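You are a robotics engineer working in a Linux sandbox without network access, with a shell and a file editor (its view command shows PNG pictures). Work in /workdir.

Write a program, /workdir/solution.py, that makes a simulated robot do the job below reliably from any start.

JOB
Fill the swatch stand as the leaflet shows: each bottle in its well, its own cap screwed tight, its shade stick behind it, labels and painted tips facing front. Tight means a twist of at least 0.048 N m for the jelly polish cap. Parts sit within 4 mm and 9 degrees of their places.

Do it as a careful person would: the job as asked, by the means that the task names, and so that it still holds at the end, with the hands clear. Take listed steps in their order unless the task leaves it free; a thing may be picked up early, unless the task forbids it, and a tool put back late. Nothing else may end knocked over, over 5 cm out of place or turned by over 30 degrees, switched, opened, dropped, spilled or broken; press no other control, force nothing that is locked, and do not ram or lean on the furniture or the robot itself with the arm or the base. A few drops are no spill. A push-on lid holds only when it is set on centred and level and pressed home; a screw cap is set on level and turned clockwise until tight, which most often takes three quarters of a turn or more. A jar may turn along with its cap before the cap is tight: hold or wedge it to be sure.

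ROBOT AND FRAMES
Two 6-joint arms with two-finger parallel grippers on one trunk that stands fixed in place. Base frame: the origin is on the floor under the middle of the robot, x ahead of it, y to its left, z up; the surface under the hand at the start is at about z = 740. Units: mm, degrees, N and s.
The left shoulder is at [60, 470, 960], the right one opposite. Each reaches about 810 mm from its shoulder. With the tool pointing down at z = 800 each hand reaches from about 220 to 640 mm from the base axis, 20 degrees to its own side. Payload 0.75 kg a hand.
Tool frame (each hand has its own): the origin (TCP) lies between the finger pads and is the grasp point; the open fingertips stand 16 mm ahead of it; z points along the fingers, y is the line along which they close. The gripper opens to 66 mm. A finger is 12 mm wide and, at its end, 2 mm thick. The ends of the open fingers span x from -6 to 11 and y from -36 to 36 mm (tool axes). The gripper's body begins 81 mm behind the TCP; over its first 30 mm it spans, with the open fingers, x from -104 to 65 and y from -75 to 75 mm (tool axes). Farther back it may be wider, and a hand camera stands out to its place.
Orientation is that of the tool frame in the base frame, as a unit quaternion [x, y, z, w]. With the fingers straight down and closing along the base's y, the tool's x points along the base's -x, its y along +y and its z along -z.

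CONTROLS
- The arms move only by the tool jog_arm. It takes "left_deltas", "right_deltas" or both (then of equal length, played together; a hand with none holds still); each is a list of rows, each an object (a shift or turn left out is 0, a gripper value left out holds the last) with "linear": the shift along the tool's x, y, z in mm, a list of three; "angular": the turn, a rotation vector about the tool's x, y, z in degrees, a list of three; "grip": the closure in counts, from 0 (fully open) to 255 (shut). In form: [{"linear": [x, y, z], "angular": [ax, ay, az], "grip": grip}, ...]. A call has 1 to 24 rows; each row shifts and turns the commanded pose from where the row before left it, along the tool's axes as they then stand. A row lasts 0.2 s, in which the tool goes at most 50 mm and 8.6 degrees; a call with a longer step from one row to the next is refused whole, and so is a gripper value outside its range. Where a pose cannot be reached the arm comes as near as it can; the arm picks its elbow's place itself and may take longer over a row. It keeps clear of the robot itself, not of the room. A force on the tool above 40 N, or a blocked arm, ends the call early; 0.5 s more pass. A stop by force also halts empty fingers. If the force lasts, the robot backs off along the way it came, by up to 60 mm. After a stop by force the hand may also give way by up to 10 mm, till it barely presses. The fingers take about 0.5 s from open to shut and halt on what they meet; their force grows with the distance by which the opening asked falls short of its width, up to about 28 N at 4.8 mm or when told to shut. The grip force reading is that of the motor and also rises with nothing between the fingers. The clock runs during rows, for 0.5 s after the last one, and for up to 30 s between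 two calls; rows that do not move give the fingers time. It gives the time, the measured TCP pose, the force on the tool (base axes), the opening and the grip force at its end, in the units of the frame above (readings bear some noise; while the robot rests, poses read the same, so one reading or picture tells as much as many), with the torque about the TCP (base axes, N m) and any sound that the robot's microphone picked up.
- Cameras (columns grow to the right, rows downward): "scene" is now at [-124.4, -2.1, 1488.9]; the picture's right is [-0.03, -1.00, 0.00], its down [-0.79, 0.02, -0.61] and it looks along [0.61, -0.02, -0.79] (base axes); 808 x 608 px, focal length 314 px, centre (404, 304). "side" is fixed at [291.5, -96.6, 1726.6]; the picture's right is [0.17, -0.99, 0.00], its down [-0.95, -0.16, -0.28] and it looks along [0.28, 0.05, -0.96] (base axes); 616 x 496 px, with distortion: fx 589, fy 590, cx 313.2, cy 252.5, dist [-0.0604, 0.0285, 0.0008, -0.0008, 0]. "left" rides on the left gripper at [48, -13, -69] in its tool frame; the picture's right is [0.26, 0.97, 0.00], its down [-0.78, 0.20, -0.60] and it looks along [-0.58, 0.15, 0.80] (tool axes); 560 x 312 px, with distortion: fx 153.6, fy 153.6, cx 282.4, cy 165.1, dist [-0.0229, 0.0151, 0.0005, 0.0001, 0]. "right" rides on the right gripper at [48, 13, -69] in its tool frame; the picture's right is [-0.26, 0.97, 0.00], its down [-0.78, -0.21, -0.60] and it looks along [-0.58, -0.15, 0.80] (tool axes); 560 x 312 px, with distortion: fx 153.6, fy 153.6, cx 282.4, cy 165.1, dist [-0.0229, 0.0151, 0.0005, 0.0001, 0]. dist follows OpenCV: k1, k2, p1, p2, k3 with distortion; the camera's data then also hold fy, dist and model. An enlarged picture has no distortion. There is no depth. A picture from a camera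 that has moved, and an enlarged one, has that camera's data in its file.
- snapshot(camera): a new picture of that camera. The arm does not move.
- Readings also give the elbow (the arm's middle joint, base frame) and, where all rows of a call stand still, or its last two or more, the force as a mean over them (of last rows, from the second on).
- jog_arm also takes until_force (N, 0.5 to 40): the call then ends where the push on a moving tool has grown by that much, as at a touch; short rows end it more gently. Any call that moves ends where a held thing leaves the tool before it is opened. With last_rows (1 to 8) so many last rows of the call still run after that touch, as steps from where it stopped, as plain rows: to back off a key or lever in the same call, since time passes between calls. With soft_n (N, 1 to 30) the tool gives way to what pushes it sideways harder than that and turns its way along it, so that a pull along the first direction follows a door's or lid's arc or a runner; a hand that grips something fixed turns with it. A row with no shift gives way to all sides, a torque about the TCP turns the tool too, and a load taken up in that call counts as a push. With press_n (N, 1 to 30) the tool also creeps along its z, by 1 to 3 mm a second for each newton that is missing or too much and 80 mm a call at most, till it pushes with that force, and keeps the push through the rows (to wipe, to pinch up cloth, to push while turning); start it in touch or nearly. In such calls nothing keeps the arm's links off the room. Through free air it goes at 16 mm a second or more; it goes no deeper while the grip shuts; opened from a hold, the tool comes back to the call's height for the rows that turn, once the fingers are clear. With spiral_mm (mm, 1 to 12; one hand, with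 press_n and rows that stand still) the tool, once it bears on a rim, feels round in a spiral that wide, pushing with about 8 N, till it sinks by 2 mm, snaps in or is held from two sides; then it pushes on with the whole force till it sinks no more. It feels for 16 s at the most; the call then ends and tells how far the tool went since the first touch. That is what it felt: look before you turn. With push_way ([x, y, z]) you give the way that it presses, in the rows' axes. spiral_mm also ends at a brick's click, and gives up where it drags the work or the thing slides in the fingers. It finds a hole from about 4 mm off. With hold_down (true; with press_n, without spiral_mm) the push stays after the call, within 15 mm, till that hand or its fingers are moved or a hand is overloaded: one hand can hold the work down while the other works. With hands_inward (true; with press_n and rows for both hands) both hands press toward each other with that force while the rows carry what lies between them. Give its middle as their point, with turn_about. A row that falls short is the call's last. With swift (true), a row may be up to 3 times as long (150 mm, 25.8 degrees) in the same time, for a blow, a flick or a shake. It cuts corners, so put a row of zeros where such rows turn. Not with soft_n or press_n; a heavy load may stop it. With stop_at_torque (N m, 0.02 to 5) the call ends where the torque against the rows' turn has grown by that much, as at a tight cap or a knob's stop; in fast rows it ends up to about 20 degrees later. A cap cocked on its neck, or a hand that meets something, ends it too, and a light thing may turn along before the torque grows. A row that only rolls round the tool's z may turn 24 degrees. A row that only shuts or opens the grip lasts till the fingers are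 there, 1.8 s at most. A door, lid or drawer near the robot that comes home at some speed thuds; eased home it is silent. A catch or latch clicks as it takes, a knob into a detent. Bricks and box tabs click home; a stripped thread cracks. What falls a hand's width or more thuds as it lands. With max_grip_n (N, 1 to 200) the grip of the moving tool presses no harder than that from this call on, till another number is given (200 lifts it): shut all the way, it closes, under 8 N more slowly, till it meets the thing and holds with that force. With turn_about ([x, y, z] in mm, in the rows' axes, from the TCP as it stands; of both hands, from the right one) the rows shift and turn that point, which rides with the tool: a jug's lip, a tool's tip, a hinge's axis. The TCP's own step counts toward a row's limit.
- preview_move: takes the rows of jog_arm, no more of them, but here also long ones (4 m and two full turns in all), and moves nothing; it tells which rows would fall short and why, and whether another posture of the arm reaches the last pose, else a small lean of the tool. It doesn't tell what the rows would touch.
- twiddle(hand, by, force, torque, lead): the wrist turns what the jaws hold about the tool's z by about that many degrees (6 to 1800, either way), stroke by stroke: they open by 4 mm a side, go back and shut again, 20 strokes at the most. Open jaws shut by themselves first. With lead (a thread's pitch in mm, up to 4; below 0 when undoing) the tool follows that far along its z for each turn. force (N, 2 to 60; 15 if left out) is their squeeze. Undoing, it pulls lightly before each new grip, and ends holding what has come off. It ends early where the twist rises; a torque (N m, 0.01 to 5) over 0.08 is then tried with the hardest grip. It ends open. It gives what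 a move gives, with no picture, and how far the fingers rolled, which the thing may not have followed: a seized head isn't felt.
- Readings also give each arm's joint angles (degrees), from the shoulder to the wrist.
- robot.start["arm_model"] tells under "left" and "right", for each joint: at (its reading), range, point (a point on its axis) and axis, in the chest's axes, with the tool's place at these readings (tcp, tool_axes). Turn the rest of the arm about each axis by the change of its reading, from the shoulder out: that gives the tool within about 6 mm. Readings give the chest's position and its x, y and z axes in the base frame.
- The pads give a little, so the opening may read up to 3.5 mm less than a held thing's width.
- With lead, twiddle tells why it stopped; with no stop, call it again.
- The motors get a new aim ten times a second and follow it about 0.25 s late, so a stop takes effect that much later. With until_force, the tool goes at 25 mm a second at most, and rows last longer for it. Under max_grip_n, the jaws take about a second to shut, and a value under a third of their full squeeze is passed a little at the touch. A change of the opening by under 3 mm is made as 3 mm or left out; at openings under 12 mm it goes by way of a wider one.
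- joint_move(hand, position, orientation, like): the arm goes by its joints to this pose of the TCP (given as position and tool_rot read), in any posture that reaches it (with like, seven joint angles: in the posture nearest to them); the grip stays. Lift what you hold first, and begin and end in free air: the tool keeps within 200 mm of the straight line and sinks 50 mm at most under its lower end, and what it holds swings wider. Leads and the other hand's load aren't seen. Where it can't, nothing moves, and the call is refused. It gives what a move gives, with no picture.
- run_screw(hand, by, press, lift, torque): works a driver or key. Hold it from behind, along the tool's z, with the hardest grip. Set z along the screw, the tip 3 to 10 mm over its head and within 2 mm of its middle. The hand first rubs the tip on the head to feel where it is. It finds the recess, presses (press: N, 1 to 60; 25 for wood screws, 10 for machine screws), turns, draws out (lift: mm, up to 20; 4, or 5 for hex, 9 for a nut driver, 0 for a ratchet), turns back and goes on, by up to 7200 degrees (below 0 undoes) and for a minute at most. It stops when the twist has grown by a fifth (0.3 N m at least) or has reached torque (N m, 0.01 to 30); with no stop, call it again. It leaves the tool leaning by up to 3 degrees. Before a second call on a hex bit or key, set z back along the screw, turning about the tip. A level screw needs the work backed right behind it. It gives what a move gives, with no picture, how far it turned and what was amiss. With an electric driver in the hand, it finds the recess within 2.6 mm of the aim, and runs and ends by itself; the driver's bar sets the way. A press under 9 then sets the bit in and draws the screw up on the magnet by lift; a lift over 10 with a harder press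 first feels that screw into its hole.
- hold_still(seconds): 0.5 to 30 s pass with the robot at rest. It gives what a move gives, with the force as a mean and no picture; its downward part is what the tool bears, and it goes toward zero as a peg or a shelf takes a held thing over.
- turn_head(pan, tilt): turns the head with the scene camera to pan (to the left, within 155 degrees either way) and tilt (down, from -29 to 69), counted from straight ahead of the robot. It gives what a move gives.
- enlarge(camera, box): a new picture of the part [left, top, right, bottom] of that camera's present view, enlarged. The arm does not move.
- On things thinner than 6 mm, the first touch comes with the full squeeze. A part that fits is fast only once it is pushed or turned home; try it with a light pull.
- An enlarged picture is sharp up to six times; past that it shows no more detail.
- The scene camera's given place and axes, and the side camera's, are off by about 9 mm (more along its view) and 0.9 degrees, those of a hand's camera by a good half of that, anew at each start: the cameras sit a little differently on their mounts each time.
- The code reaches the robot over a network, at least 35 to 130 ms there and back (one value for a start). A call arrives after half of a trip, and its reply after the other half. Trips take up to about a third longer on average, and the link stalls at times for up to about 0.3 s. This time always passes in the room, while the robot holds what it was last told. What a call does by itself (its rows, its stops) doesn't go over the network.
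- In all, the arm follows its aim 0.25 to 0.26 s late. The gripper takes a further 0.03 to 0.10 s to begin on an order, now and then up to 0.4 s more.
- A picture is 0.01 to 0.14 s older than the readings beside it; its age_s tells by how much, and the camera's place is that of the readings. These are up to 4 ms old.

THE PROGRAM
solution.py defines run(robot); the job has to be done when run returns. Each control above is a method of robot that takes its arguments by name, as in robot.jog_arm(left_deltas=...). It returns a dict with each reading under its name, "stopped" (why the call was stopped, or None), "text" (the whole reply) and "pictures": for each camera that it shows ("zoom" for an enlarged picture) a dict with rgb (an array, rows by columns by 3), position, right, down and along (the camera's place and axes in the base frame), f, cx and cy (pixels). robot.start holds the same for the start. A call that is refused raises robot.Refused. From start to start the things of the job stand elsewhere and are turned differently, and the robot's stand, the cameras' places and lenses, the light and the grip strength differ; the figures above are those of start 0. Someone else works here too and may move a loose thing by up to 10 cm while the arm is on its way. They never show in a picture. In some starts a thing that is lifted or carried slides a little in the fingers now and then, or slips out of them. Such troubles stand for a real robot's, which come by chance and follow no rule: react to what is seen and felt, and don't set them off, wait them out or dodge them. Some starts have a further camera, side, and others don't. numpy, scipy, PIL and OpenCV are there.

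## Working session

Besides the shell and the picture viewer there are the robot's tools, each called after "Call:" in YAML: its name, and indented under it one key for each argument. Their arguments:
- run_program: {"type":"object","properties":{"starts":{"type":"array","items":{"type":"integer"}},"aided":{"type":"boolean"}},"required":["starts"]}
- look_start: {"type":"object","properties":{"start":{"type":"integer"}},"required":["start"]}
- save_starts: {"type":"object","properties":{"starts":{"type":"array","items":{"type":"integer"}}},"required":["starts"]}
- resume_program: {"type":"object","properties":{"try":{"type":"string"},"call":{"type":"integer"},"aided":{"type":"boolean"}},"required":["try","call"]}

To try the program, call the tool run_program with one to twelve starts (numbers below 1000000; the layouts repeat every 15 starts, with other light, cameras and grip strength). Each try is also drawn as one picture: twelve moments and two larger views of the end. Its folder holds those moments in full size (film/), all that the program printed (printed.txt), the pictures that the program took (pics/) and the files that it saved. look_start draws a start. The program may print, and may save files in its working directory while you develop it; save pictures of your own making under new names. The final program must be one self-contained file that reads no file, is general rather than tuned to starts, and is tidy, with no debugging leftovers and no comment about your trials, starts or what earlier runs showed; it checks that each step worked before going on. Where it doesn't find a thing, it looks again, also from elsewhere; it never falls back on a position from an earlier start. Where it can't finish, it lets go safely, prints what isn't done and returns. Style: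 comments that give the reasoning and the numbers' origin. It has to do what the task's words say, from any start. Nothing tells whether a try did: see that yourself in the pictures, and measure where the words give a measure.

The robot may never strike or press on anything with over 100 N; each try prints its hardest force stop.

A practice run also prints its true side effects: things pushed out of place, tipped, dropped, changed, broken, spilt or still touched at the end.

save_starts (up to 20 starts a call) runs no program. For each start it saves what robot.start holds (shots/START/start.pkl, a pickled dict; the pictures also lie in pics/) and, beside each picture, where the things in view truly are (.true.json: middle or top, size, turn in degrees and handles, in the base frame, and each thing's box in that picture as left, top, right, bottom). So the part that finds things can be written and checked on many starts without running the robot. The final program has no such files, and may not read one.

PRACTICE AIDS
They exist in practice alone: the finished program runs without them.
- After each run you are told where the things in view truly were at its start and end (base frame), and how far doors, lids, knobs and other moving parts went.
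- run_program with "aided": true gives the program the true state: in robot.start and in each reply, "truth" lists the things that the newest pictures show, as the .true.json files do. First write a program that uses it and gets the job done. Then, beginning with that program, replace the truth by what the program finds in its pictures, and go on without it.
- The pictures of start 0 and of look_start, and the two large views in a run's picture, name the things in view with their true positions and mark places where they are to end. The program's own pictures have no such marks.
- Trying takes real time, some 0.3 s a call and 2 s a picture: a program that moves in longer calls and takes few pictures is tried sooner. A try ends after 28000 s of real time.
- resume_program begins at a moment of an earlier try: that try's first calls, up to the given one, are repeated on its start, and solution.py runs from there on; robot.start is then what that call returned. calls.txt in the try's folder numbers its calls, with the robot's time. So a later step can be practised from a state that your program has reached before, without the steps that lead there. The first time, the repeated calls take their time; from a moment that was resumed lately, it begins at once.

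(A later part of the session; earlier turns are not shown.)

Call:
run_program:
  starts: [0]
  aided: true

```text
start 0: the program ran to its end; ended at 9 s after 17 calls; force stops 0; side effects: none; picture: runs/003_start0/film.png
truly, at the start (base frame, mm): jelly polish bottle middle [523.0, 187.0, 768.0], turned -90.0 degrees; shade stick middle [616.0, -243.0, 800.0], turned -90.0 degrees; jelly polish bottle middle [473.0, 142.0, 768.0], turned -90.0 degrees; shade stick middle [616.0, 190.0, 800.0], turned -90.0 degrees; jelly polish bottle middle [523.0, 232.0, 768.0], turned -90.0 degrees; shade stick middle [616.0, -329.0, 800.0], turned -90.0 degrees; jelly polish bottle middle [487.0, 225.0, 768.0], turned -157.0 degrees; shade stick middle [616.0, 233.0, 800.0], turned -90.0 degrees; jelly polish bottle middle [523.0, 142.0, 768.0], turned -90.0 degrees; shade stick middle [616.0, 147.0, 800.0], turned -90.0 degrees; jelly polish bottle middle [473.0, 187.0, 768.0], turned -90.0 degrees; shade stick middle [616.0, -286.0, 800.0], turned -90.0 degrees; jelly polish cap middle [473.0, -328.0, 782.0], turned -90.0 degrees; jelly polish cap middle [523.0, -283.0, 782.0], turned -90.0 degrees; jelly polish cap middle [473.0, -238.0, 782.0], turned -90.0 degrees; jelly polish cap middle [523.0, -328.0, 782.0], turned -90.0 degrees
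truly, at the end (base frame, mm): jelly polish bottle middle [523.0, 187.0, 768.0], turned -90.0 degrees; shade stick middle [616.0, -243.0, 800.0], turned -90.0 degrees; jelly polish bottle middle [473.0, 142.0, 768.0], turned -90.0 degrees; shade stick middle [616.0, 190.0, 800.0], turned -90.0 degrees; jelly polish bottle middle [523.0, 232.0, 768.0], turned -90.0 degrees; shade stick middle [616.0, -329.0, 800.0], turned -90.0 degrees; jelly polish bottle middle [487.0, 225.0, 768.0], turned -157.0 degrees; shade stick middle [616.0, 233.0, 800.0], turned -90.0 degrees; jelly polish bottle middle [523.0, 142.0, 768.0], turned -90.0 degrees; shade stick middle [616.0, 147.0, 800.0], turned -90.0 degrees; jelly polish bottle middle [473.0, 187.0, 768.0], turned -90.0 degrees; shade stick middle [616.0, -286.0, 800.0], turned -90.0 degrees; jelly polish cap middle [473.0, -328.0, 782.0], turned -90.0 degrees; jelly polish cap middle [523.0, -283.0, 782.0], turned -90.0 degrees; jelly polish cap middle [473.0, -238.0, 782.0], turned -90.0 degrees; jelly polish cap middle [523.0, -328.0, 782.0], turned -90.0 degrees
 0.    ]), 'down': array([-0.7069,  0.0365, -0.7064]), 'along': array([ 0.7055, -0.0364, -0.7078]), 'f': 2370.0, 'cx': -196.3, 'cy': 175.6, 'age_s': 0.033}
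bot2 (608, 808, 3) {'position': array([-116.8,   -4.6, 1499.9]), 'right': array([-0.0515, -0.9987,  0.    ]), 'down': array([-0.7069,  0.0365, -0.7064]), 'along': array([ 0.7055, -0.0364, -0.7078]), 'f': 4696.1, 'cx': 1526.2, 'cy': -144.9, 'age_s': 0.045}
sleaf (500, 616, 3) {'position': array([ 291.5,  -96.6, 1726.6]), 'right': array([ 0.1672, -0.9859,  0.    ]), 'down': array([-0.9464, -0.1605, -0.2804]), 'along': array([ 0.2764,  0.0469, -0.9599]), 'f': 1233.8, 'cx': 303.7, 'cy': 546.2, 'age_s': 0.045}
sleaf1 (500, 616, 3) {'position': array([ 291.5,  -96.6, 1726.6]), 'right': array([ 0.1672, -0.9859,  0.    ]), 'down': array([-0.9464, -0.1605, -0.2804]), 'along': array([ 0.2764,  0.0469, -0.9599]), 'f': 2387.4, 'cx': 587.7, 'cy': 1053.7, 'age_s': 0.047}
sleaf2 (500, 616, 3) {'position': array([ 291.5,  -96.6, 1726.6]), 'right': array([ 0.1672, -0.9859,  0.    ]), 'down': array([-0.9464, -0.1605, -0.2804]), 'along': array([ 0.2764,  0.0469, -0.9599]), 'f': 2386.1, 'cx': 12.7, 'cy': 971.1, 'age_s': 0.05}
sleaf3 (500, 616, 3) {'position': array([ 291.5,  -96.6, 1726.6]), 'right': array([ 0.1672, -0.9859,  0.    ]), 'down': array([-0.9464, -0.1605, -0.2804]), 'along': array([ 0.2764,  0.0469, -0.9599]), 'f': 2399.3, 'cx': 588.0, 'cy': 727.1, 'age_s': 0.062}
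sleaf4 (500, 616, 3) {'position': array([ 291.5,  -96.6, 1726.6]), 'right': array([ 0.1672, -0.9859,  0.    ]), 'down': array([-0.9464, -0.1605, -0.2804]), 'along': array([ 0.2764,  0.0469, -0.9599]), 'f': 2401.9, 'cx': 94.7, 'cy': 645.4, 'age_s': 0.104}
sstand (500, 616, 3) {'position': array([ 291.5,  -96.6, 1726.6]), 'right': array([ 0.1672, -0.9859,  0.    ]), 'down': array([-0.9464, -0.1605, -0.2804]), 'along': array([ 0.2764,  0.0469, -0.9599]), 'f': 1956.0, 'cx': 293.3, 'cy': 195.3, 'age_s': 0.049}
sbot (500, 616, 3) {'position': array([ 291.5,  -96.6, 1726.6]), 'right': array([ 0.1672, -0.9859,  0.    ]), 'down': array([-0.9464, -0.1605, -0.2804]), 'along': array([ 0.2764,  0.0469, -0.9599]), 'f': 2257.7, 'cx': 744.0, 'cy': 279.3, 'age_s': 0.051}
scap (500, 616, 3) {'position': array([ 291.5,  -96.6, 1726.6]), 'right': array([ 0.1672, -0.9859,  0.    ]), 'down': array([-0.9464, -0.1605, -0.2804]), 'along': array([ 0.2764,  0.0469, -0.9599]), 'f': 2087.9, 'cx': -252.6, 'cy': 116.4, 'age_s': 0.074}
3.54 times; it has an f, cx and cy of its own
```

```bash
cd /workdir; ls -R runs/003_start0; cat runs/003_start0/calls.txt; head -c 5000 runs/003_start0/printed.txt
```

```text
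runs/003_start0:
bot.png
bot2.png
calls.txt
caps.png
film
film.png
leaf.png
pics
printed.txt
sbot.png
scap.png
sleaf.png
sleaf1.png
sleaf2.png
sleaf3.png
sleaf4.png
solution.py
sstand.png
stand.png

runs/003_start0/film:
00_0s.png
01_0s.png
02_0s.png
03_5s.png
04_5s.png
05_5s.png
06_5s.png
07_5s.png
08_5s.png
09_9s.png
10_9s.png
11_9s.png

runs/003_start0/pics:
000_left.json
000_left.png
000_right.json
000_right.png
000_scene.json
000_scene.png
000_side.json
000_side.png
004_scene.json
004_scene.png
005_zoom.json
005_zoom.png
006_zoom.json
006_zoom.png
007_zoom.json
007_zoom.png
008_zoom.json
008_zoom.png
009_zoom.json
009_zoom.png
010_zoom.json
010_zoom.png
011_zoom.json
011_zoom.png
012_zoom.json
012_zoom.png
013_zoom.json
013_zoom.png
014_zoom.json
014_zoom.png
015_zoom.json
015_zoom.png
016_zoom.json
016_zoom.png
017_zoom.json
017_zoom.png
1 1.8 s joint_move
2 3.3 s joint_move
3 4.5 s turn_head
4 4.6 s snapshot
5 4.7 s enlarge
6 5.1 s enlarge
7 5.5 s enlarge
8 6.0 s enlarge
9 6.4 s enlarge
10 6.9 s enlarge
11 7.2 s enlarge
12 7.4 s enlarge
13 7.7 s enlarge
14 8.0 s enlarge
15 8.3 s enlarge
16 8.6 s enlarge
17 8.9 s enlarge
dict_keys(['stopped', 'text', 'clock', 'left_position', 'left_tool_rot', 'left_force', 'left_wrist_torque', 'left_gripper_width', 'left_grip_force', 'left_joint angles', 'left_elbow', 'right_position', 'right_tool_rot', 'right_force', 'right_wrist_torque', 'right_gripper_width', 'right_grip_force', 'right_joint angles', 'right_elbow', 'chest position', 'chest axes', 'head pan, tilt', 'truth', 'pictures', 'arm_model'])
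clock: 1.8
left_position: [332.0, 417.9, 1044.4]
left_tool_rot: [0.0, 1.0, 0.002, -0.014]
left_force: [3.4, -1.2, 1.5]
left_wrist_torque: [-0.03, 0.1, 0.02]
left_gripper_width: 66.0
left_grip_force: 0.0
left_joint angles: [10.8, -14.4, 0.0, 108.4, 0.1, 87.5, 10.7]
left_elbow: [44.0, 473.0, 1265.0]
right_position: [319.2, -153.6, 1031.2]
right_tool_rot: [-0.001, 1.0, -0.003, -0.004]
right_force: [-0.6, -0.3, -0.4]
right_wrist_torque: [0.03, -0.04, -0.02]
right_gripper_width: 66.0
right_grip_force: 0.1
right_joint angles: [50.7, 10.1, 0.0, 82.5, 0.1, 88.0, 50.6]
right_elbow: [131.0, -384.0, 1244.9]
chest position: [-0.1, -0.2, 960.0]
chest axes: [[1.0, 0.0001, 0.0], [-0.0001, 1.0, 0.0], [0.0, 0.0, 1.0]]
head pan, tilt: [-1.5, 52.3]
clock: 3.3
left_position: [331.4, 418.6, 1043.7]
left_tool_rot: [-0.001, 1.0, 0.002, -0.014]
left_force: [2.2, -1.2, 0.7]
left_wrist_torque: [0.0, 0.05, 0.0]
left_gripper_width: 66.0
left_grip_force: 0.0
left_joint angles: [10.6, -14.5, 0.0, 108.7, 0.1, 87.4, 10.7]
left_elbow: [42.9, 473.0, 1265.1]
right_position: [332.3, -418.2, 1043.5]
right_tool_rot: [0.0, 1.0, -0.002, -0.013]
right_force: [3.9, 1.4, 0.9]
right_wrist_torque: [-0.04, 0.09, 0.06]
right_gripper_width: 66.0
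right_grip_force: 0.1
right_joint angles: [10.7, -14.4, 0.0, 108.6, 0.1, 87.3, 10.6]
right_elbow: [42.9, -473.0, 1264.9]
chest position: [-0.1, -0.2, 960.0]
chest axes: [[1.0, -0.0001, 0.0], [0.0001, 1.0, 0.0], [0.0, 0.0, 1.0]]
head pan, tilt: [-1.5, 52.3]
clock: 4.5
left_position: [331.2, 418.8, 1043.6]
left_tool_rot: [-0.001, 1.0, 0.002, -0.014]
left_force: [2.2, -1.2, 1.4]
left_wrist_torque: [0.0, 0.08, 0.03]
left_gripper_width: 66.0
left_grip_force: 0.1
left_joint angles: [10.6, -14.5, 0.0, 108.7, 0.1, 87.4, 10.7]
left_elbow: [42.9, 473.0, 1265.1]
right_position: [331.7, -418.9, 1043.1]
right_tool_rot: [0.0, 1.0, -0.002, -0.013]
right_force: [3.3, 1.8, 1.5]
right_wrist_torque: [-0.01, 0.1, -0.05]
right_gripper_width: 66.0
right_grip_force: 0.0
right_joint angles: [10.6, -14.5, 0.0, 108.8, 0.1, 87.3, 10.6]
right_elbow: [42.9, -473.0, 1264.9]
chest position: [-0.1, -0.2, 960.0]
chest axes: [[1.0, 0.0, 0.0], [0.0, 1.0, 0.0], [0.0, 0.0, 1.0]]
head pan, tilt: [-3.0, 45.1] dict_keys([])
leaf (608, 808, 3) {'position': array([-116.8,   -4.6, 1499.9]), 'right': array([-0.0515, -0.9987,  0.    ]), 'down': array([-0.7069,  0.0365, -0.7064]), 'along': array([ 0.7055, -0.0364, -0.7078]), 'f': 1584.9, 'cx': 464.6, 'cy': 566.6, 'age_s': 0.025}
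stand (608, 808, 3) {'position': array([-116.8,   -4.6, 1499.9]), 'right': array([-0.0515, -0.9987,  0.    ]), 'down': array([-0.7069,  0.0365, -0.7064]), 'along': array([ 0.7055, -0.0364, -0.7078]), 'f': 2370.0, 'cx': 377.6, 'cy': 153.0, 'age_s': 0.027}
bot (608, 808, 3) {'position': array([-116.8,   -4.6, 1499.9]), 'right': array([-0.0515, -0.9987,  0.    ]), 'down': array([-0.7069,  0.0365, -0.7064]), 'along': array([ 0.7055, -0.0364, -0.7078]), 'f': 2385.2, 'cx': 966.4, 'cy': 129.2, 'age_s': 0.045}
caps (608, 808, 3) {'position': array([-116.8,   -4.6, 1499.9]), 'right': array([-0.0515, -0.9987,  0.    ]), 'down': array([-0.7069,  0.0365, -0.7064]), 'along': array([ 0.7055, -0.0364, -0.7078]), 'f': 2370.0, 'cx': -196.3, 'cy': 175.6, 'age_s': 0.033}
bot2 (608, 808, 3) {'position': array([-116.8,   -4.6, 1499.9]), 'right': array([-0.0515, -0.9987,  0.    ]), 'down': array([-0.7069,  0.0365, -0.7064]), 'along': array([ 0.7055, -0.0364, -0.7078]), 'f': 4696.1, 'cx': 1526.2, 'cy': -144.9, 'age_s': 0.045}
sleaf (500, 616, 3) {'position': array([ 291.5,  -96.6, 1726.6]), 'right': array([ 0.1672, -0.9859,  0.    ]), 'down': array([-0.9464, -0.1605, -0.2804]), 'along': array([ 0.2764,  0.0469, -0.9599]), 'f': 1233.8, 'cx': 303.7, 'cy': 546.2, 'age_s': 0.045}
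sleaf1 (500, 616, 3) {'position': array([ 291.5,  -96.6, 1726.6]), 'right': array([ 0.1672, -0.9859,  0.    ]), 'down': array([-0.9464, -0.1605, -0.2804]), 'along': array([ 0.2764,  0.0469, -0.9599]), 'f': 2387.4, 'cx': 587.7, 'cy': 1053.7, 'age_s': 0.047}
sleaf2 (500, 616, 3) {'position': array([ 291.5,  -96.6, 1726.6]), 'right': array([ 0.1672, -0.9859,  0.    ]), 'down': array([-0.9464, -0.1605, -0.2804]), 'along': array([ 0.2764,  0.0469, -0.9599]), 'f': 2386.1, 'cx': 12.7, 'cy': 971.1, 'age_s': 0.05}
sleaf3 (500, 616, 3) {'position': array([ 291.5,  -96.6, 1726.6]), 'right': array([ 0.1672, -0.9859,  0.    ]), 'down': array([-0.9464, -0.1605, -0.2804]), 'along': array([ 0.2764,  0.0469, -0.9599]), 'f': 2399.3, 'cx': 588.0, 'cy': 727.1, 'age_s': 0.062}
sleaf4 (500, 616, 3) {'position': array([ 291.5,  -96.6, 1726.6])
```

View /workdir/runs/003_start0/leaf.png

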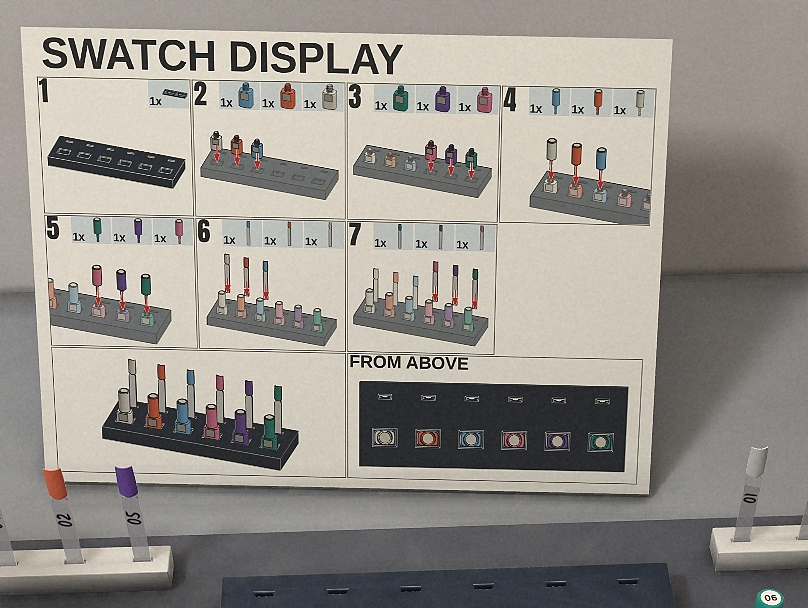

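View /workdir/runs/003_start0/stand.png

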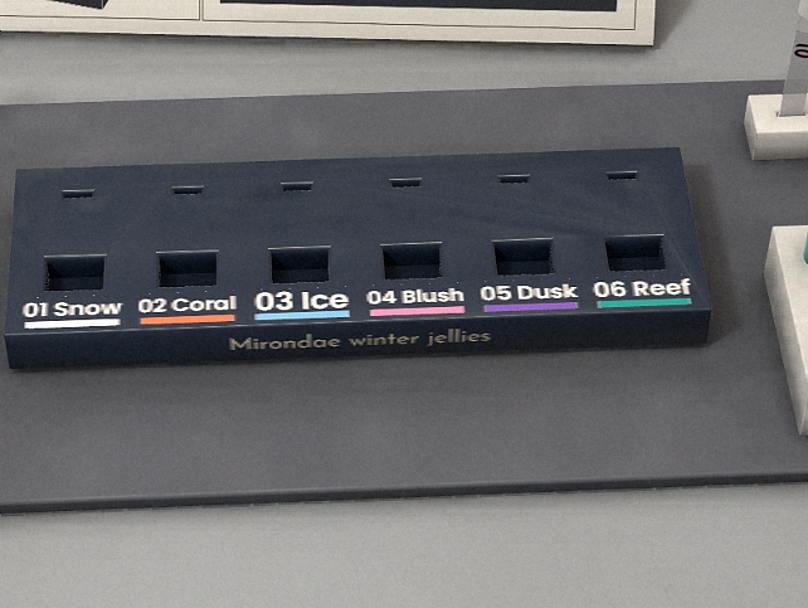

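View /workdir/runs/003_start0/bot.png

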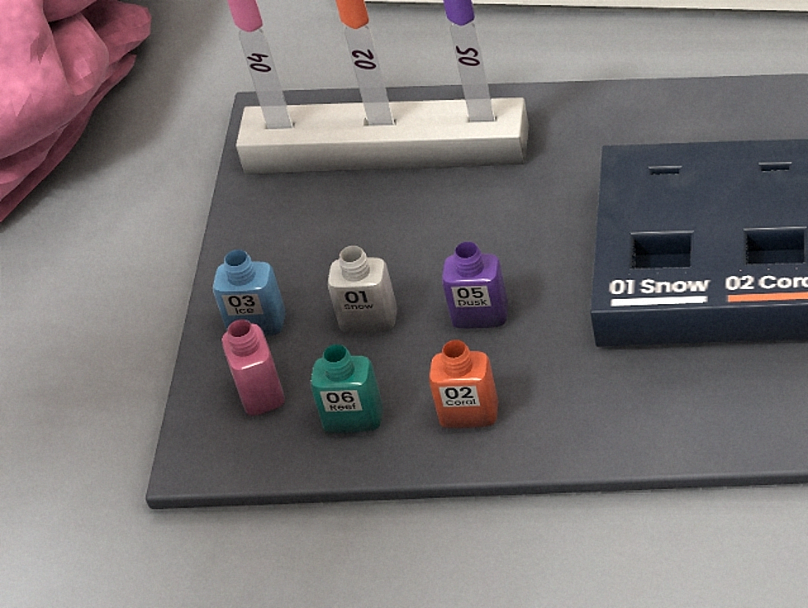

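View /workdir/runs/003_start0/caps.png

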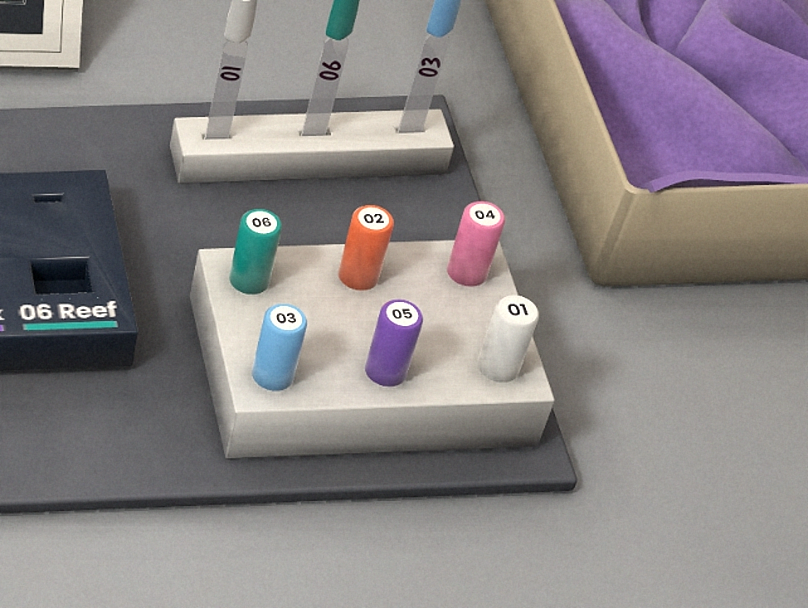

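View /workdir/runs/003_start0/sstand.png

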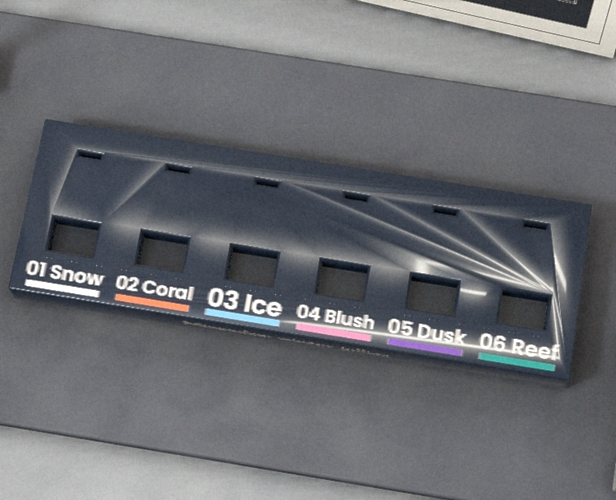

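```bash
mkdir -p /workdir/dev; cd /workdir/dev; cat > kin.py <<'EOF'
import math, pickle, time
import numpy as np
import cv2
from scipy.spatial.transform import Rotation as Rot
SIDE={'left':1.0,'right':-1.0}
def rx(a): c,s=math.cos(math.radians(a)),math.sin(math.radians(a)); return np.array([[1,0,0],[0,c,-s],[0,s,c]])
def ry(a): c,s=math.cos(math.radians(a)),math.sin(math.radians(a)); return np.array([[c,0,s],[0,1,0],[-s,0,c]])
def rz(a): c,s=math.cos(math.radians(a)),math.sin(math.radians(a)); return np.array([[c,-s,0],[s,c,0],[0,0,1]])
def pose(R,p):
    T=np.eye(4); T[:3,:3]=R; T[:3,3]=p; return T
def inv(T): return pose(T[:3,:3].T,-T[:3,:3].T@T[:3,3])
def rotvec(R): return np.degrees(Rot.from_matrix(R).as_rotvec())
def rotmat(v): return Rot.from_rotvec(np.radians(v)).as_matrix()
L1=math.hypot(60,300); A1=math.degrees(math.atan2(60,300)); L2=300.; L3=199.8
def fk(hand,q):
    s=SIDE[hand]
    R=rz(-s*q[0])@ry(q[1]); p=np.array([60,s*470,960.])+R@[60,0,300]
    R=R@ry(q[2]); p=p+R@[0,0,L2]
    R=R@rz(-s*q[3])@ry(q[4])@rz(-s*q[5])
    return pose(R,p+R@[0,0,L3])
def ik(hand,T):
    s=SIDE[hand]
    w=T[:3,3]-L3*T[:3,2]-[60,s*470,960.]
    d=np.linalg.norm(w)
    if d>L1+L2-0.01: return None
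    q0=-s*math.degrees(math.atan2(w[1],w[0]))
    el=math.degrees(math.atan2(math.hypot(w[0],w[1]),w[2]))
    a=math.degrees(math.acos((L1**2+d*d-L2**2)/(2*L1*d)))
    b=180-math.degrees(math.acos((L1**2+L2**2-d*d)/(2*L1*L2)))
    q1=el-a-A1; q2=b+A1
    M=(rz(-s*q0)@ry(q1+q2)).T@T[:3,:3]
    q4=math.degrees(math.acos(np.clip(M[2,2],-1,1)))
    q3=-s*math.degrees(math.atan2(M[1,2],M[0,2])); q5=-s*math.degrees(math.atan2(M[2,1],-M[2,0]))
    return np.array([q0,q1,q2,q3,q4,q5])
def tool(p,yaw=0,tilt=0):
    return pose(rz(yaw)@ry(180-tilt),p)
def rpose(r,hand): return pose(Rot.from_quat(r[hand+'_tool_rot']).as_matrix(),r[hand+'_position'])
def rq(r,hand): return np.delete(np.array(r[hand+'_joint angles'],float),2)
def rows_to(A,B,mm=30,deg=7,n=None):
    w=rotvec(A[:3,:3].T@B[:3,:3]); d=B[:3,3]-A[:3,3]
    n=n or max(1,int(math.ceil(max(np.linalg.norm(d)/mm,np.linalg.norm(w)/deg))))
    return [dict(linear=((A[:3,:3]@rotmat(w*i/n)).T@d/n).tolist(),angular=(w/n).tolist()) for i in range(n)]
EOF
python3 -c "
from kin import *
np.set_printoptions(precision=3,suppress=True)
for s in (0,1,6,13):
  st=pickle.load(open(f'../shots/{s}/start.pkl','rb'))
  for h in SIDE:
    q=np.delete(st['arm_model'][h]['at'],2)
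    T=fk(h,q); print(T[:3,3]-st[h+'_position'],T[:3,3]-st['arm_model'][h]['tcp'], rotvec(T[:3,:3].T@rpose(st,h)[:3,:3]), ik(h,T)-q)
"
cat > e1.py <<'EOF'
def run(robot):
    np.set_printoptions(precision=2,suppress=True,linewidth=200)
    log=[]
    cmd={h:rpose(robot.start,h) for h in SIDE}
    def go(h,T,**kw):
        rows=rows_to(cmd[h],T,**kw)
        t=time.time()
        for i in range(0,len(rows),24): r=robot.jog_arm(**{h+'_deltas':rows[i:i+24]})
        cmd[h]=T
        P=rpose(r,h)
        print(h,r['clock'],'cmd',T[:3,3],'dp',P[:3,3]-T[:3,3],'dr',rotvec(P[:3,:3]@T[:3,:3].T),'dq',rq(r,h)-ik(h,T),'F',r[h+'_force'],r['stopped'],list(r['pictures']))
        return r
    r=go('left',tool([380,250,950]))
    print(r['text'])
    r=go('right',tool([380,-300,950]))
    r=go('left',tool([500,57,860],0,40))
    T=cmd['left'].copy()
    for ax in range(3):
        for d in [0]+[1]*6+[-1]*12+[1]*6:
            T=T.copy(); T[ax,3]+=d; r=go('left',T)
    for i in range(3):
        r=robot.hold_still(seconds=1); print(r['clock'],r['left_position'])
    r=robot.snapshot(camera='left')
    r=robot.enlarge(camera='left',box=[0,0,560,312])
    r=robot.enlarge(camera='left',box=[140,40,420,196])
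    r=robot.snapshot(camera='scene')
    r=robot.enlarge(camera='scene',box=[280,200,480,350])
    r=robot.snapshot(camera='side')
EOF
cat kin.py e1.py > ../solution.py
```

```text
[ 0.211 -0.381 -0.186] [  0.211  -0.381 959.814] [ 0.054  0.045 -0.073] [-0. -0. -0.  0.  0.  0.]
[ 0.138  0.494 -0.16 ] [  0.238   0.394 959.84 ] [ 0.075 -0.026  0.007] [ 0.  0. -0.  0.  0.  0.]
[ 0.396 -0.22  -0.119] [  0.196  -0.32  959.681] [ 0.    -0.042 -0.052] [0. 0. 0. 0. 0. 0.]
[ 0.148  0.286 -0.286] [  0.248   0.286 959.814] [-0.066 -0.071  0.015] [-0. -0.  0. -0.  0.  0.]
[0.076 0.397 0.033] [  0.276   0.297 959.933] [-0.03  -0.002 -0.001] [ 0. -0.  0.  0.  0.  0.]
[ 0.108  0.217 -0.181] [  0.308   0.317 959.919] [-0.029 -0.125  0.056] [-0.  0.  0. -0. -0.  0.]
[ 0.185 -0.318 -0.142] [  0.285  -0.318 959.858] [-0.083 -0.085 -0.1  ] [ 0. -0.  0. -0.  0.  0.]
[ 0.228  0.275 -0.265] [  0.128   0.375 959.835] [ 0.016 -0.032  0.005] [ 0. -0.  0.  0. -0.  0.]
```

Call:
run_program:
  starts: [0]

```text
start 0: the program ran to its end; ended at 70 s after 87 calls; force stops 0; side effects: none; picture: runs/004_start0/film.png
truly, at the start (base frame, mm): jelly polish bottle middle [523.0, 187.0, 768.0], turned -90.0 degrees; shade stick middle [616.0, -243.0, 800.0], turned -90.0 degrees; jelly polish bottle middle [473.0, 142.0, 768.0], turned -90.0 degrees; shade stick middle [616.0, 190.0, 800.0], turned -90.0 degrees; jelly polish bottle middle [523.0, 232.0, 768.0], turned -90.0 degrees; shade stick middle [616.0, -329.0, 800.0], turned -90.0 degrees; jelly polish bottle middle [487.0, 225.0, 768.0], turned -157.0 degrees; shade stick middle [616.0, 233.0, 800.0], turned -90.0 degrees; jelly polish bottle middle [523.0, 142.0, 768.0], turned -90.0 degrees; shade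 stick middle [616.0, 147.0, 800.0], turned -90.0 degrees; jelly polish bottle middle [473.0, 187.0, 768.0], turned -90.0 degrees; shade stick middle [616.0, -286.0, 800.0], turned -90.0 degrees; jelly polish cap middle [473.0, -328.0, 782.0], turned -90.0 degrees; jelly polish cap middle [523.0, -283.0, 782.0], turned -90.0 degrees; jelly polish cap middle [473.0, -238.0, 782.0], turned -90.0 degrees; jelly polish cap middle [523.0, -328.0, 782.0], turned -90.0 degrees
truly, at the end (base frame, mm): jelly polish bottle middle [523.0, 187.0, 768.0], turned -90.0 degrees; shade stick middle [616.0, -243.0, 800.0], turned -90.0 degrees; jelly polish bottle middle [473.0, 142.0, 768.0], turned -90.0 degrees; shade stick middle [616.0, 190.0, 800.0], turned -90.0 degrees; jelly polish bottle middle [523.0, 232.0, 768.0], turned -90.0 degrees; shade stick middle [616.0, -329.0, 800.0], turned -90.0 degrees; jelly polish bottle middle [487.0, 225.0, 768.0], turned -157.0 degrees; shade stick middle [616.0, 233.0, 800.0], turned -90.0 degrees; jelly polish bottle middle [523.0, 142.0, 768.0], turned -90.0 degrees; shade stick middle [616.0, 147.0, 800.0], turned -90.0 degrees; jelly polish bottle middle [473.0, 187.0, 768.0], turned -90.0 degrees; shade stick middle [616.0, -286.0, 800.0], turned -90.0 degrees; jelly polish cap middle [473.0, -328.0, 782.0], turned -90.0 degrees; jelly polish cap middle [523.0, -283.0, 782.0], turned -90.0 degrees; jelly polish cap middle [473.0, -238.0, 782.0], turned -90.0 degrees; jelly polish cap middle [523.0, -328.0, 782.0], turned -90.0 degrees
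 0.26  0.12 -0.19] F [0.5, 0.2, -1.2] None []
left 52.7 cmd [500.  57. 864.] dp [-1.3 -0.5 -7.3] dr [0.58 0.59 0.09] dq [ 0.13  0.97 -0.41  0.34  0.21 -0.31] F [2.3, -1.7, 0.0] None []
left 53.5 cmd [500.  57. 863.] dp [-1.3 -0.4 -6.3] dr [0.58 0.59 0.09] dq [ 0.13  0.88 -0.45  0.42  0.3  -0.43] F [0.0, -1.0, 0.4] None []
left 54.3 cmd [500.  57. 862.] dp [-1.3 -0.3 -5.3] dr [0.47 0.59 0.05] dq [ 0.13  0.79 -0.49  0.5   0.4  -0.45] F [0.2, -1.6, -0.9] None []
left 55.1 cmd [500.  57. 861.] dp [-1.1 -0.3 -4.2] dr [0.32 0.48 0.12] dq [ 0.03  0.7  -0.53  0.59  0.49 -0.47] F [1.4, -2.3, 0.2] None []
left 55.9 cmd [500.  57. 860.] dp [-0.8 -0.4 -3.1] dr [0.32 0.38 0.12] dq [ 0.03  0.51 -0.57  0.47  0.48 -0.4 ] F [1.9, -2.4, -0.3] None []
left 56.6 cmd [500.  57. 859.] dp [-1.  -0.4 -2.1] dr [0.28 0.38 0.23] dq [ 0.03  0.42 -0.51  0.55  0.47 -0.42] F [0.6, -1.2, -0.3] None []
left 57.4 cmd [500.  57. 858.] dp [-0.9 -0.5 -1.1] dr [0.18 0.38 0.19] dq [ 0.03  0.33 -0.54  0.53  0.46 -0.44] F [2.1, -1.5, 0.7] None []
left 58.2 cmd [500.  57. 857.] dp [-0.8 -0.6 -0.1] dr [0.14 0.38 0.29] dq [ 0.03  0.23 -0.58  0.52  0.46 -0.46] F [1.2, -2.4, 0.1] None []
left 59.0 cmd [500.  57. 856.] dp [-0.7 -0.7  0.9] dr [0.07 0.23 0.15] dq [ 0.03  0.14 -0.61  0.6   0.55 -0.48] F [0.5, -1.4, 1.1] None []
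left 59.8 cmd [500.  57. 855.] dp [-0.5 -0.8  1.8] dr [0.03 0.23 0.25] dq [ 0.03  0.15 -0.55  0.58  0.54 -0.51] F [-0.5, -0.5, 2.0] None []
left 60.5 cmd [500.  57. 854.] dp [-0.1 -0.9  2.5] dr [-0.04  0.12  0.11] dq [ 0.03  0.06 -0.58  0.57  0.53 -0.53] F [-0.5, 0.4, -0.3] None []
left 61.3 cmd [500.  57. 855.] dp [-0.1 -0.9  1.3] dr [-0.04  0.23  0.11] dq [ 0.03  0.15 -0.55  0.48  0.44 -0.41] F [-0.6, 0.1, 0.4] None []
left 62.1 cmd [500.  57. 856.] dp [-0.1 -0.8  0.2] dr [0.03 0.23 0.25] dq [ 0.03  0.24 -0.51  0.4   0.35 -0.28] F [-0.9, 0.5, 0.5] None []
left 62.9 cmd [500.  57. 857.] dp [-0.1 -0.8 -0.8] dr [-0.04  0.23  0.11] dq [ 0.03  0.33 -0.48  0.32  0.26 -0.26] F [-1.2, 1.0, 0.0] None []
left 63.7 cmd [500.  57. 858.] dp [-0.1 -0.8 -1.9] dr [0.11 0.23 0.04] dq [ 0.03  0.43 -0.44  0.33  0.16 -0.24] F [-1.4, 0.4, 0.5] None []
left 64.4 cmd [500.  57. 859.] dp [-0.4 -0.8 -3. ] dr [0.11 0.27 0.04] dq [ 0.03  0.52 -0.41  0.35  0.07 -0.22] F [-0.7, 0.4, 0.0] None []
left 65.2 cmd [500.  57. 860.] dp [-0.5 -0.5 -4.1] dr [0.22 0.27 0.08] dq [ 0.03  0.61 -0.37  0.37  0.08 -0.3 ] F [0.1, 0.3, 0.0] None []
66.8 [499.5, 56.5, 856.0]
68.4 [499.5, 56.6, 856.1]
69.9 [499.6, 56.6, 856.1]
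```

```bash
cd /workdir; head -80 runs/004_start0/printed.txt | cut -c1-170; ls runs/004_start0/pics
```

```text
left 2.3 cmd [380. 250. 950.] dp [ 0.2 -2.1  5.4] dr [-0.69 -0.46 -0.  ] dq [ 0.09 -0.4  -0.5   0.4   0.3  -0.11] F [0.9, -1.2, 1.5] None []
clock: 2.3
left_position: [380.2, 247.9, 955.4]
left_tool_rot: [0.0, 1.0, -0.006, 0.004]
left_force: [0.9, -1.2, 1.5]
left_wrist_torque: [0.06, 0.06, 0.01]
left_gripper_width: 66.0
left_grip_force: 0.0
left_joint angles: [34.6, 8.3, 0.0, 99.8, 0.4, 71.3, 34.4]
left_elbow: [144.0, 412.0, 1248.0]
right_position: [319.2, -153.7, 1031.2]
right_tool_rot: [-0.001, 1.0, -0.003, -0.004]
right_force: [-0.6, -0.3, -0.3]
right_wrist_torque: [0.03, -0.04, -0.02]
right_gripper_width: 66.0
right_grip_force: 0.1
right_joint angles: [50.7, 10.1, 0.0, 82.5, 0.1, 88.0, 50.6]
right_elbow: [131.0, -384.0, 1244.9]
left joints allow a turn about the tool's z of: [210.0, -140.0]
chest position: [-0.1, -0.2, 960.0]
chest axes: [[1.0, 0.0, 0.0], [0.0, 1.0, 0.0], [0.0, 0.0, 1.0]]
head pan, tilt: [-1.5, 52.3]
right 4.1 cmd [ 380. -300.  950.] dp [-0.3  3.4 -5.2] dr [-0.23  1.03 -0.11] dq [ 0.32  1.28 -0.6   0.3   0.31  0.32] F [4.1, 2.7, -0.5] None []
left 6.5 cmd [500.  57. 860.] dp [-1.3  4.1  1.9] dr [0.18 0.59 0.19] dq [-0.27 -0.69  0.73  0.77  0.18 -0.7 ] F [-3.3, 3.8, 0.8] None []
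left 7.3 cmd [500.  57. 860.] dp [-0.3  3.4  2. ] dr [0.11 0.27 0.04] dq [-0.27 -0.49  0.43  0.47  0.18 -0.7 ] F [-3.6, 3.6, 1.4] None []
left 8.0 cmd [501.  57. 860.] dp [-0.6  1.7  2.1] dr [-0.04  0.23  0.11] dq [-0.08 -0.41  0.25  0.39  0.16 -0.42] F [-2.5, 4.6, 0.8] None []
left 8.8 cmd [502.  57. 860.] dp [-1.1  1.   2.1] dr [-0.04  0.12  0.11] dq [ 0.01 -0.32  0.18  0.3   0.14 -0.24] F [-3.5, 4.3, 0.5] None []
left 9.6 cmd [503.  57. 860.] dp [-1.4  0.   2.5] dr [-0.15  0.12  0.07] dq [ 0.1  -0.34  0.1   0.32  0.12 -0.16] F [-3.5, 3.6, 0.8] None []
left 10.4 cmd [504.  57. 860.] dp [-2.1 -0.6  2.1] dr [-0.11  0.12 -0.04] dq [ 0.18 -0.26  0.12  0.23  0.1  -0.08] F [-2.7, 3.2, -0.4] None []
left 11.2 cmd [505.  57. 860.] dp [-2.3 -1.1  2.8] dr [-0.22  0.12 -0.08] dq [ 0.17 -0.38  0.15  0.25  0.17 -0.2 ] F [-3.4, 5.0, 0.9] None []
left 11.9 cmd [506.  57. 860.] dp [-2.9 -0.8  2.6] dr [-0.22  0.12 -0.08] dq [ 0.26 -0.4   0.28  0.27  0.15 -0.02] F [-3.8, 4.9, 1.5] None []
left 12.7 cmd [505.  57. 860.] dp [-1.7 -0.9  2.5] dr [-0.11  0.12 -0.04] dq [ 0.07 -0.28  0.05  0.35  0.17 -0.2 ] F [-2.9, 4.3, 0.6] None []
left 13.5 cmd [504.  57. 860.] dp [-0.6 -0.9  2.6] dr [-0.11  0.01 -0.04] dq [-0.02 -0.16 -0.18  0.43  0.2  -0.38] F [-1.9, 3.5, 0.6] None []
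left 14.3 cmd [503.  57. 860.] dp [ 0.4 -0.9  2.5] dr [-0.11  0.01 -0.04] dq [-0.1  -0.04 -0.5   0.42  0.22 -0.56] F [-0.8, 0.5, 0.5] None []
left 15.1 cmd [502.  57. 860.] dp [ 1.4 -0.9  2.4] dr [-0.29  0.12  0.14] dq [-0.19  0.08 -0.62  0.5   0.24 -0.54] F [0.2, -0.3, 0.4] None []
left 15.8 cmd [501.  57. 860.] dp [ 2.2 -0.8  2.2] dr [-0.33  0.12  0.24] dq [-0.18  0.19 -0.85  0.59  0.26 -0.62] F [1.4, -1.6, 0.1] None []
left 16.6 cmd [500.  57. 860.] dp [ 2.  -0.3  0.7] dr [-0.19  0.12  0.18] dq [-0.17  0.31 -0.87  0.57  0.28 -0.5 ] F [1.4, -1.9, 0.4] None []
left 17.4 cmd [499.  57. 860.] dp [ 2.3 -0.9  0.6] dr [-0.19  0.12  0.18] dq [-0.16  0.42 -0.99  0.65  0.3  -0.57] F [1.4, -2.2, 0.2] None []
left 18.2 cmd [498.  57. 860.] dp [ 2.6  0.3 -1.1] dr [0.03 0.27 0.25] dq [-0.25  0.54 -0.91  0.63  0.32 -0.65] F [2.0, -2.5, -0.1] None []
left 19.0 cmd [497.  57. 860.] dp [ 2.   0.4 -2.6] dr [0.03 0.27 0.25] dq [-0.23  0.65 -0.83  0.51  0.34 -0.53] F [1.3, -1.8, 0.8] None []
left 19.8 cmd [496.  57. 860.] dp [ 1.3  0.3 -3.9] dr [0.24 0.38 0.33] dq [-0.12  0.77 -0.84  0.59  0.35 -0.5 ] F [2.1, -2.6, -0.1] None []
left 20.7 cmd [495.  57. 860.] dp [ 1.3  1.  -5.3] dr [0.28 0.48 0.23] dq [-0.21  0.88 -0.76  0.48  0.37 -0.48] F [1.9, -2.9, -0.1] None []
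left 21.5 cmd [494.  57. 860.] dp [ 1.1  0.6 -6. ] dr [0.39 0.48 0.26] dq [-0.2   0.99 -0.77  0.56  0.39 -0.45] F [2.8, -3.1, -0.2] None []
left 22.3 cmd [495.  57. 860.] dp [ 0.1  0.7 -6.1] dr [0.39 0.48 0.26] dq [-0.11  0.88 -0.56  0.48  0.37 -0.28] F [2.3, -3.3, 1.5] None []
left 23.0 cmd [496.  57. 860.] dp [-1.   0.7 -6.2] dr [0.39 0.48 0.26] dq [-0.02  0.77 -0.34  0.39  0.25 -0.1 ] F [1.5, -1.4, -0.5] None []
left 23.8 cmd [497.  57. 860.] dp [-2.   0.7 -6.1] dr [0.54 0.48 0.2 ] dq [ 0.07  0.65 -0.13  0.31  0.24 -0.13] F [-0.7, -0.1, -0.6] None []
left 24.6 cmd [498.  57. 860.] dp [-2.9  0.7 -6. ] dr [0.54 0.48 0.2 ] dq [0.15 0.54 0.09 0.23 0.22 0.05] F [-1.6, 0.6, -0.9] None []
left 25.4 cmd [499.  57. 860.] dp [-3.3  1.2 -5.7] dr [0.58 0.48 0.09] dq [ 0.14  0.42  0.21  0.15  0.2  -0.07] F [-3.1, 2.6, -1.2] None []
left 26.1 cmd [500.  57. 860.] dp [-2.3  0.1 -3.5] dr [0.36 0.38 0.01] dq [ 0.13  0.31  0.03  0.27  0.18 -0.2 ] F [-2.2, 3.0, 0.2] None []
left 26.9 cmd [500.  57. 860.] dp [-2.1  0.1 -3.3] dr [0.36 0.38 0.01] dq [ 0.13  0.31  0.03  0.27  0.18 -0.2 ] F [-2.3, 2.3, 0.0] None []
left 27.7 cmd [500.  58. 860.] dp [-1.8 -0.5 -3.1] dr [0.32 0.38 0.12] dq [ 0.2   0.46 -0.36  0.35  0.32 -0.27] F [-0.6, 2.5, -0.1] None []
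left 28.5 cmd [500.  59. 860.] dp [-1.5 -1.2 -3.1] dr [0.32 0.38 0.12] dq [ 0.17  0.61 -0.65  0.43  0.46 -0.34] F [0.7, -2.1, 0.7] None []
left 29.3 cmd [500.  60. 860.] dp [-1.3 -1.4 -4.1] dr [0.32 0.38 0.12] dq [ 0.13  0.77 -0.74  0.5   0.5  -0.41] F [2.5, -3.4, 0.4] None []
left 30.0 cmd [500.  61. 860.] dp [-1.3 -2.1 -4.3] dr [0.32 0.48 0.12] dq [ 0.2   0.92 -0.93  0.58  0.64 -0.49] F [2.8, -2.4, -0.3] None []
left 30.8 cmd [500.  62. 860.] dp [-1.3 -1.2 -6.7] dr [0.58 0.59 0.09] dq [ 0.17  1.07 -0.81  0.56  0.48 -0.56] F [2.1, -3.8, -0.6] None []
left 31.6 cmd [500.  63. 860.] dp [-1.5 -1.6 -7.5] dr [0.58 0.59 0.09] dq [ 0.24  1.22 -0.9   0.64  0.52 -0.53] F [2.1, -3.2, -1.0] None []
left 32.4 cmd [500.  62. 860.] dp [-1.7 -0.2 -7.9] dr [0.58 0.74 0.09] dq [ 0.07  1.07 -0.61  0.46  0.38 -0.46] F [1.5, -2.5, 0.2] None []
left 33.2 cmd [500.  61. 860.] dp [-1.7  0.9 -7.9] dr [0.58 0.74 0.09] dq [-0.    0.92 -0.23  0.38  0.24 -0.39] F [0.3, -0.9, -0.7] None []
left 34.0 cmd [500.  60. 860.] dp [-1.6  1.8 -7.7] dr [0.58 0.74 0.09] dq [-0.07  0.77 -0.04  0.3   0.1  -0.21] F [-1.2, 1.7, 0.0] None []
left 34.7 cmd [500.  59. 860.] dp [-1.1  2.6 -6.9] dr [0.54 0.59 0.2 ] dq [-0.13  0.61  0.15  0.33  0.06 -0.24] F [-2.2, 3.0, -0.1] None []
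left 35.5 cmd [500.  58. 860.] dp [-1.   3.1 -6. ] dr [0.43 0.48 0.16] dq [-0.2   0.46  0.24  0.25  0.02 -0.17] F [-2.3, 4.0, -0.4] None []
left 36.3 cmd [500.  57. 860.] dp [-0.3  3.5 -4.5] dr [0.39 0.48 0.26] dq [-0.17  0.31  0.33  0.27 -0.02 -0.1 ] F [-1.9, 3.6, -0.3] None []
left 37.1 cmd [500.  56. 860.] dp [ 0.2  2.2 -1.8] dr [0.18 0.27 0.19] dq [-0.24  0.16  0.12  0.29  0.04 -0.22] F [-3.1, 3.5, 0.2] None []
left 37.8 cmd [500.  55. 860.] dp [ 0.2  2.3 -0.4] dr [0.03 0.12 0.25] dq [-0.2   0.    0.12  0.31  0.1  -0.25] F [-2.7, 3.5, -0.6] None []
left 38.6 cmd [500.  54. 860.] dp [0.2 1.6 1.1] dr [-0.08  0.12  0.22] dq [-0.17 -0.15  0.12  0.23  0.05 -0.17] F [-3.7, 4.8, 0.1] None []
left 39.4 cmd [500.  53. 860.] dp [0.3 2.  2. ] dr [-0.23  0.12  0.28] dq [-0.13 -0.31  0.21  0.26  0.01 -0.1 ] F [-2.8, 5.3, 0.3] None []
left 40.2 cmd [500.  52. 860.] dp [0.9 1.9 2.4] dr [-0.19  0.01  0.18] dq [-0.2  -0.37  0.21  0.28 -0.04 -0.12] F [-3.5, 4.4, -0.2] None []
left 41.1 cmd [500.  51. 860.] dp [0.2 2.2 1.9] dr [-0.19  0.12  0.18] dq [-0.17 -0.42  0.42  0.2  -0.08 -0.05] F [-2.7, 5.5, 0.6] None []
left 41.8 cmd [500.  52. 860.] dp [0.4 0.6 2.6] dr [-0.12  0.12  0.32] dq [-0.1  -0.17 -0.19  0.38  0.26 -0.22] F [-0.3, 1.9, 1.1] None []
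left 42.6 cmd [500.  53. 860.] dp [ 0.4 -0.4  2.5] dr [-0.12  0.12  0.32] dq [-0.03 -0.01 -0.49  0.46  0.41 -0.3 ] F [0.0, -0.8, 0.3] None []
left 43.4 cmd [500.  54. 860.] dp [ 0.3 -1.3  2.1] dr [-0.19  0.12  0.18] dq [ 0.03  0.15 -0.68  0.53  0.45 -0.37] F [1.1, -1.8, 0.7] None []
left 44.2 cmd [500.  55. 860.] dp [-0.5 -1.4  0.3] dr [-0.04  0.23  0.11] dq [ 0.1   0.3  -0.68  0.51  0.5  -0.45] F [1.5, -2.1, 1.0] None []
left 45.0 cmd [500.  56. 860.] dp [-0.5 -2.2  0. ] dr [0.07 0.23 0.15] dq [ 0.16  0.46 -0.98  0.59  0.64 -0.52] F [0.7, -2.2, 0.5] None []
left 45.7 cmd [500.  57. 860.] dp [-0.9 -1.7 -2.7] dr [0.22 0.38 0.08] dq [ 0.13  0.61 -0.77  0.57  0.48 -0.5 ] F [1.9, -2.8, 0.2] None []
left 46.5 cmd [500.  57. 860.] dp [-1.  -1.5 -2.9] dr [ 0.25  0.38 -0.03] dq [ 0.13  0.61 -0.67  0.57  0.48 -0.5 ] F [1.7, -2.9, 0.8] None []
left 47.3 cmd [500.  57. 861.] dp [-1.  -1.3 -4.1] dr [0.32 0.38 0.12] dq [ 0.13  0.7  -0.63  0.49  0.39 -0.37] F [2.2, -3.0, 0.1] None []
left 48.1 cmd [500.  57. 862.] dp [-1.  -1.  -5.1] dr [0.32 0.38 0.12] dq [ 0.13  0.79 -0.59  0.4   0.2  -0.25] F [1.9, -2.5, 0.9] None []
left 48.8 cmd [500.  57. 863.] dp [-1.  -1.  -6.2] dr [0.32 0.38 0.12] dq [ 0.13  0.88 -0.55  0.32  0.2  -0.13] F [0.1, -1.0, 0.3] None []
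left 49.6 cmd [500.  57. 864.] dp [-1.1 -0.9 -7.2] dr [0.36 0.48 0.01] dq [ 0.13  0.97 -0.51  0.24  0.11 -0.11] F [0.4, -0.4, -1.0] None []
left 50.4 cmd [500.  57. 865.] dp [-1.3 -0.7 -8.3] dr [0.47 0.48 0.05] dq [ 0.13  1.06 -0.47  0.26  0.02 -0.09] F [0.8, -1.0, -0.9] None []
000_left.json
000_left.png
000_right.json
000_right.png
000_scene.json
000_scene.png
000_side.json
000_side.png
094_left.json
094_left.png
095_zoom.json
095_zoom.png
096_zoom.json
096_zoom.png
097_scene.json
097_scene.png
098_zoom.json
098_zoom.png
099_side.json
099_side.png
```

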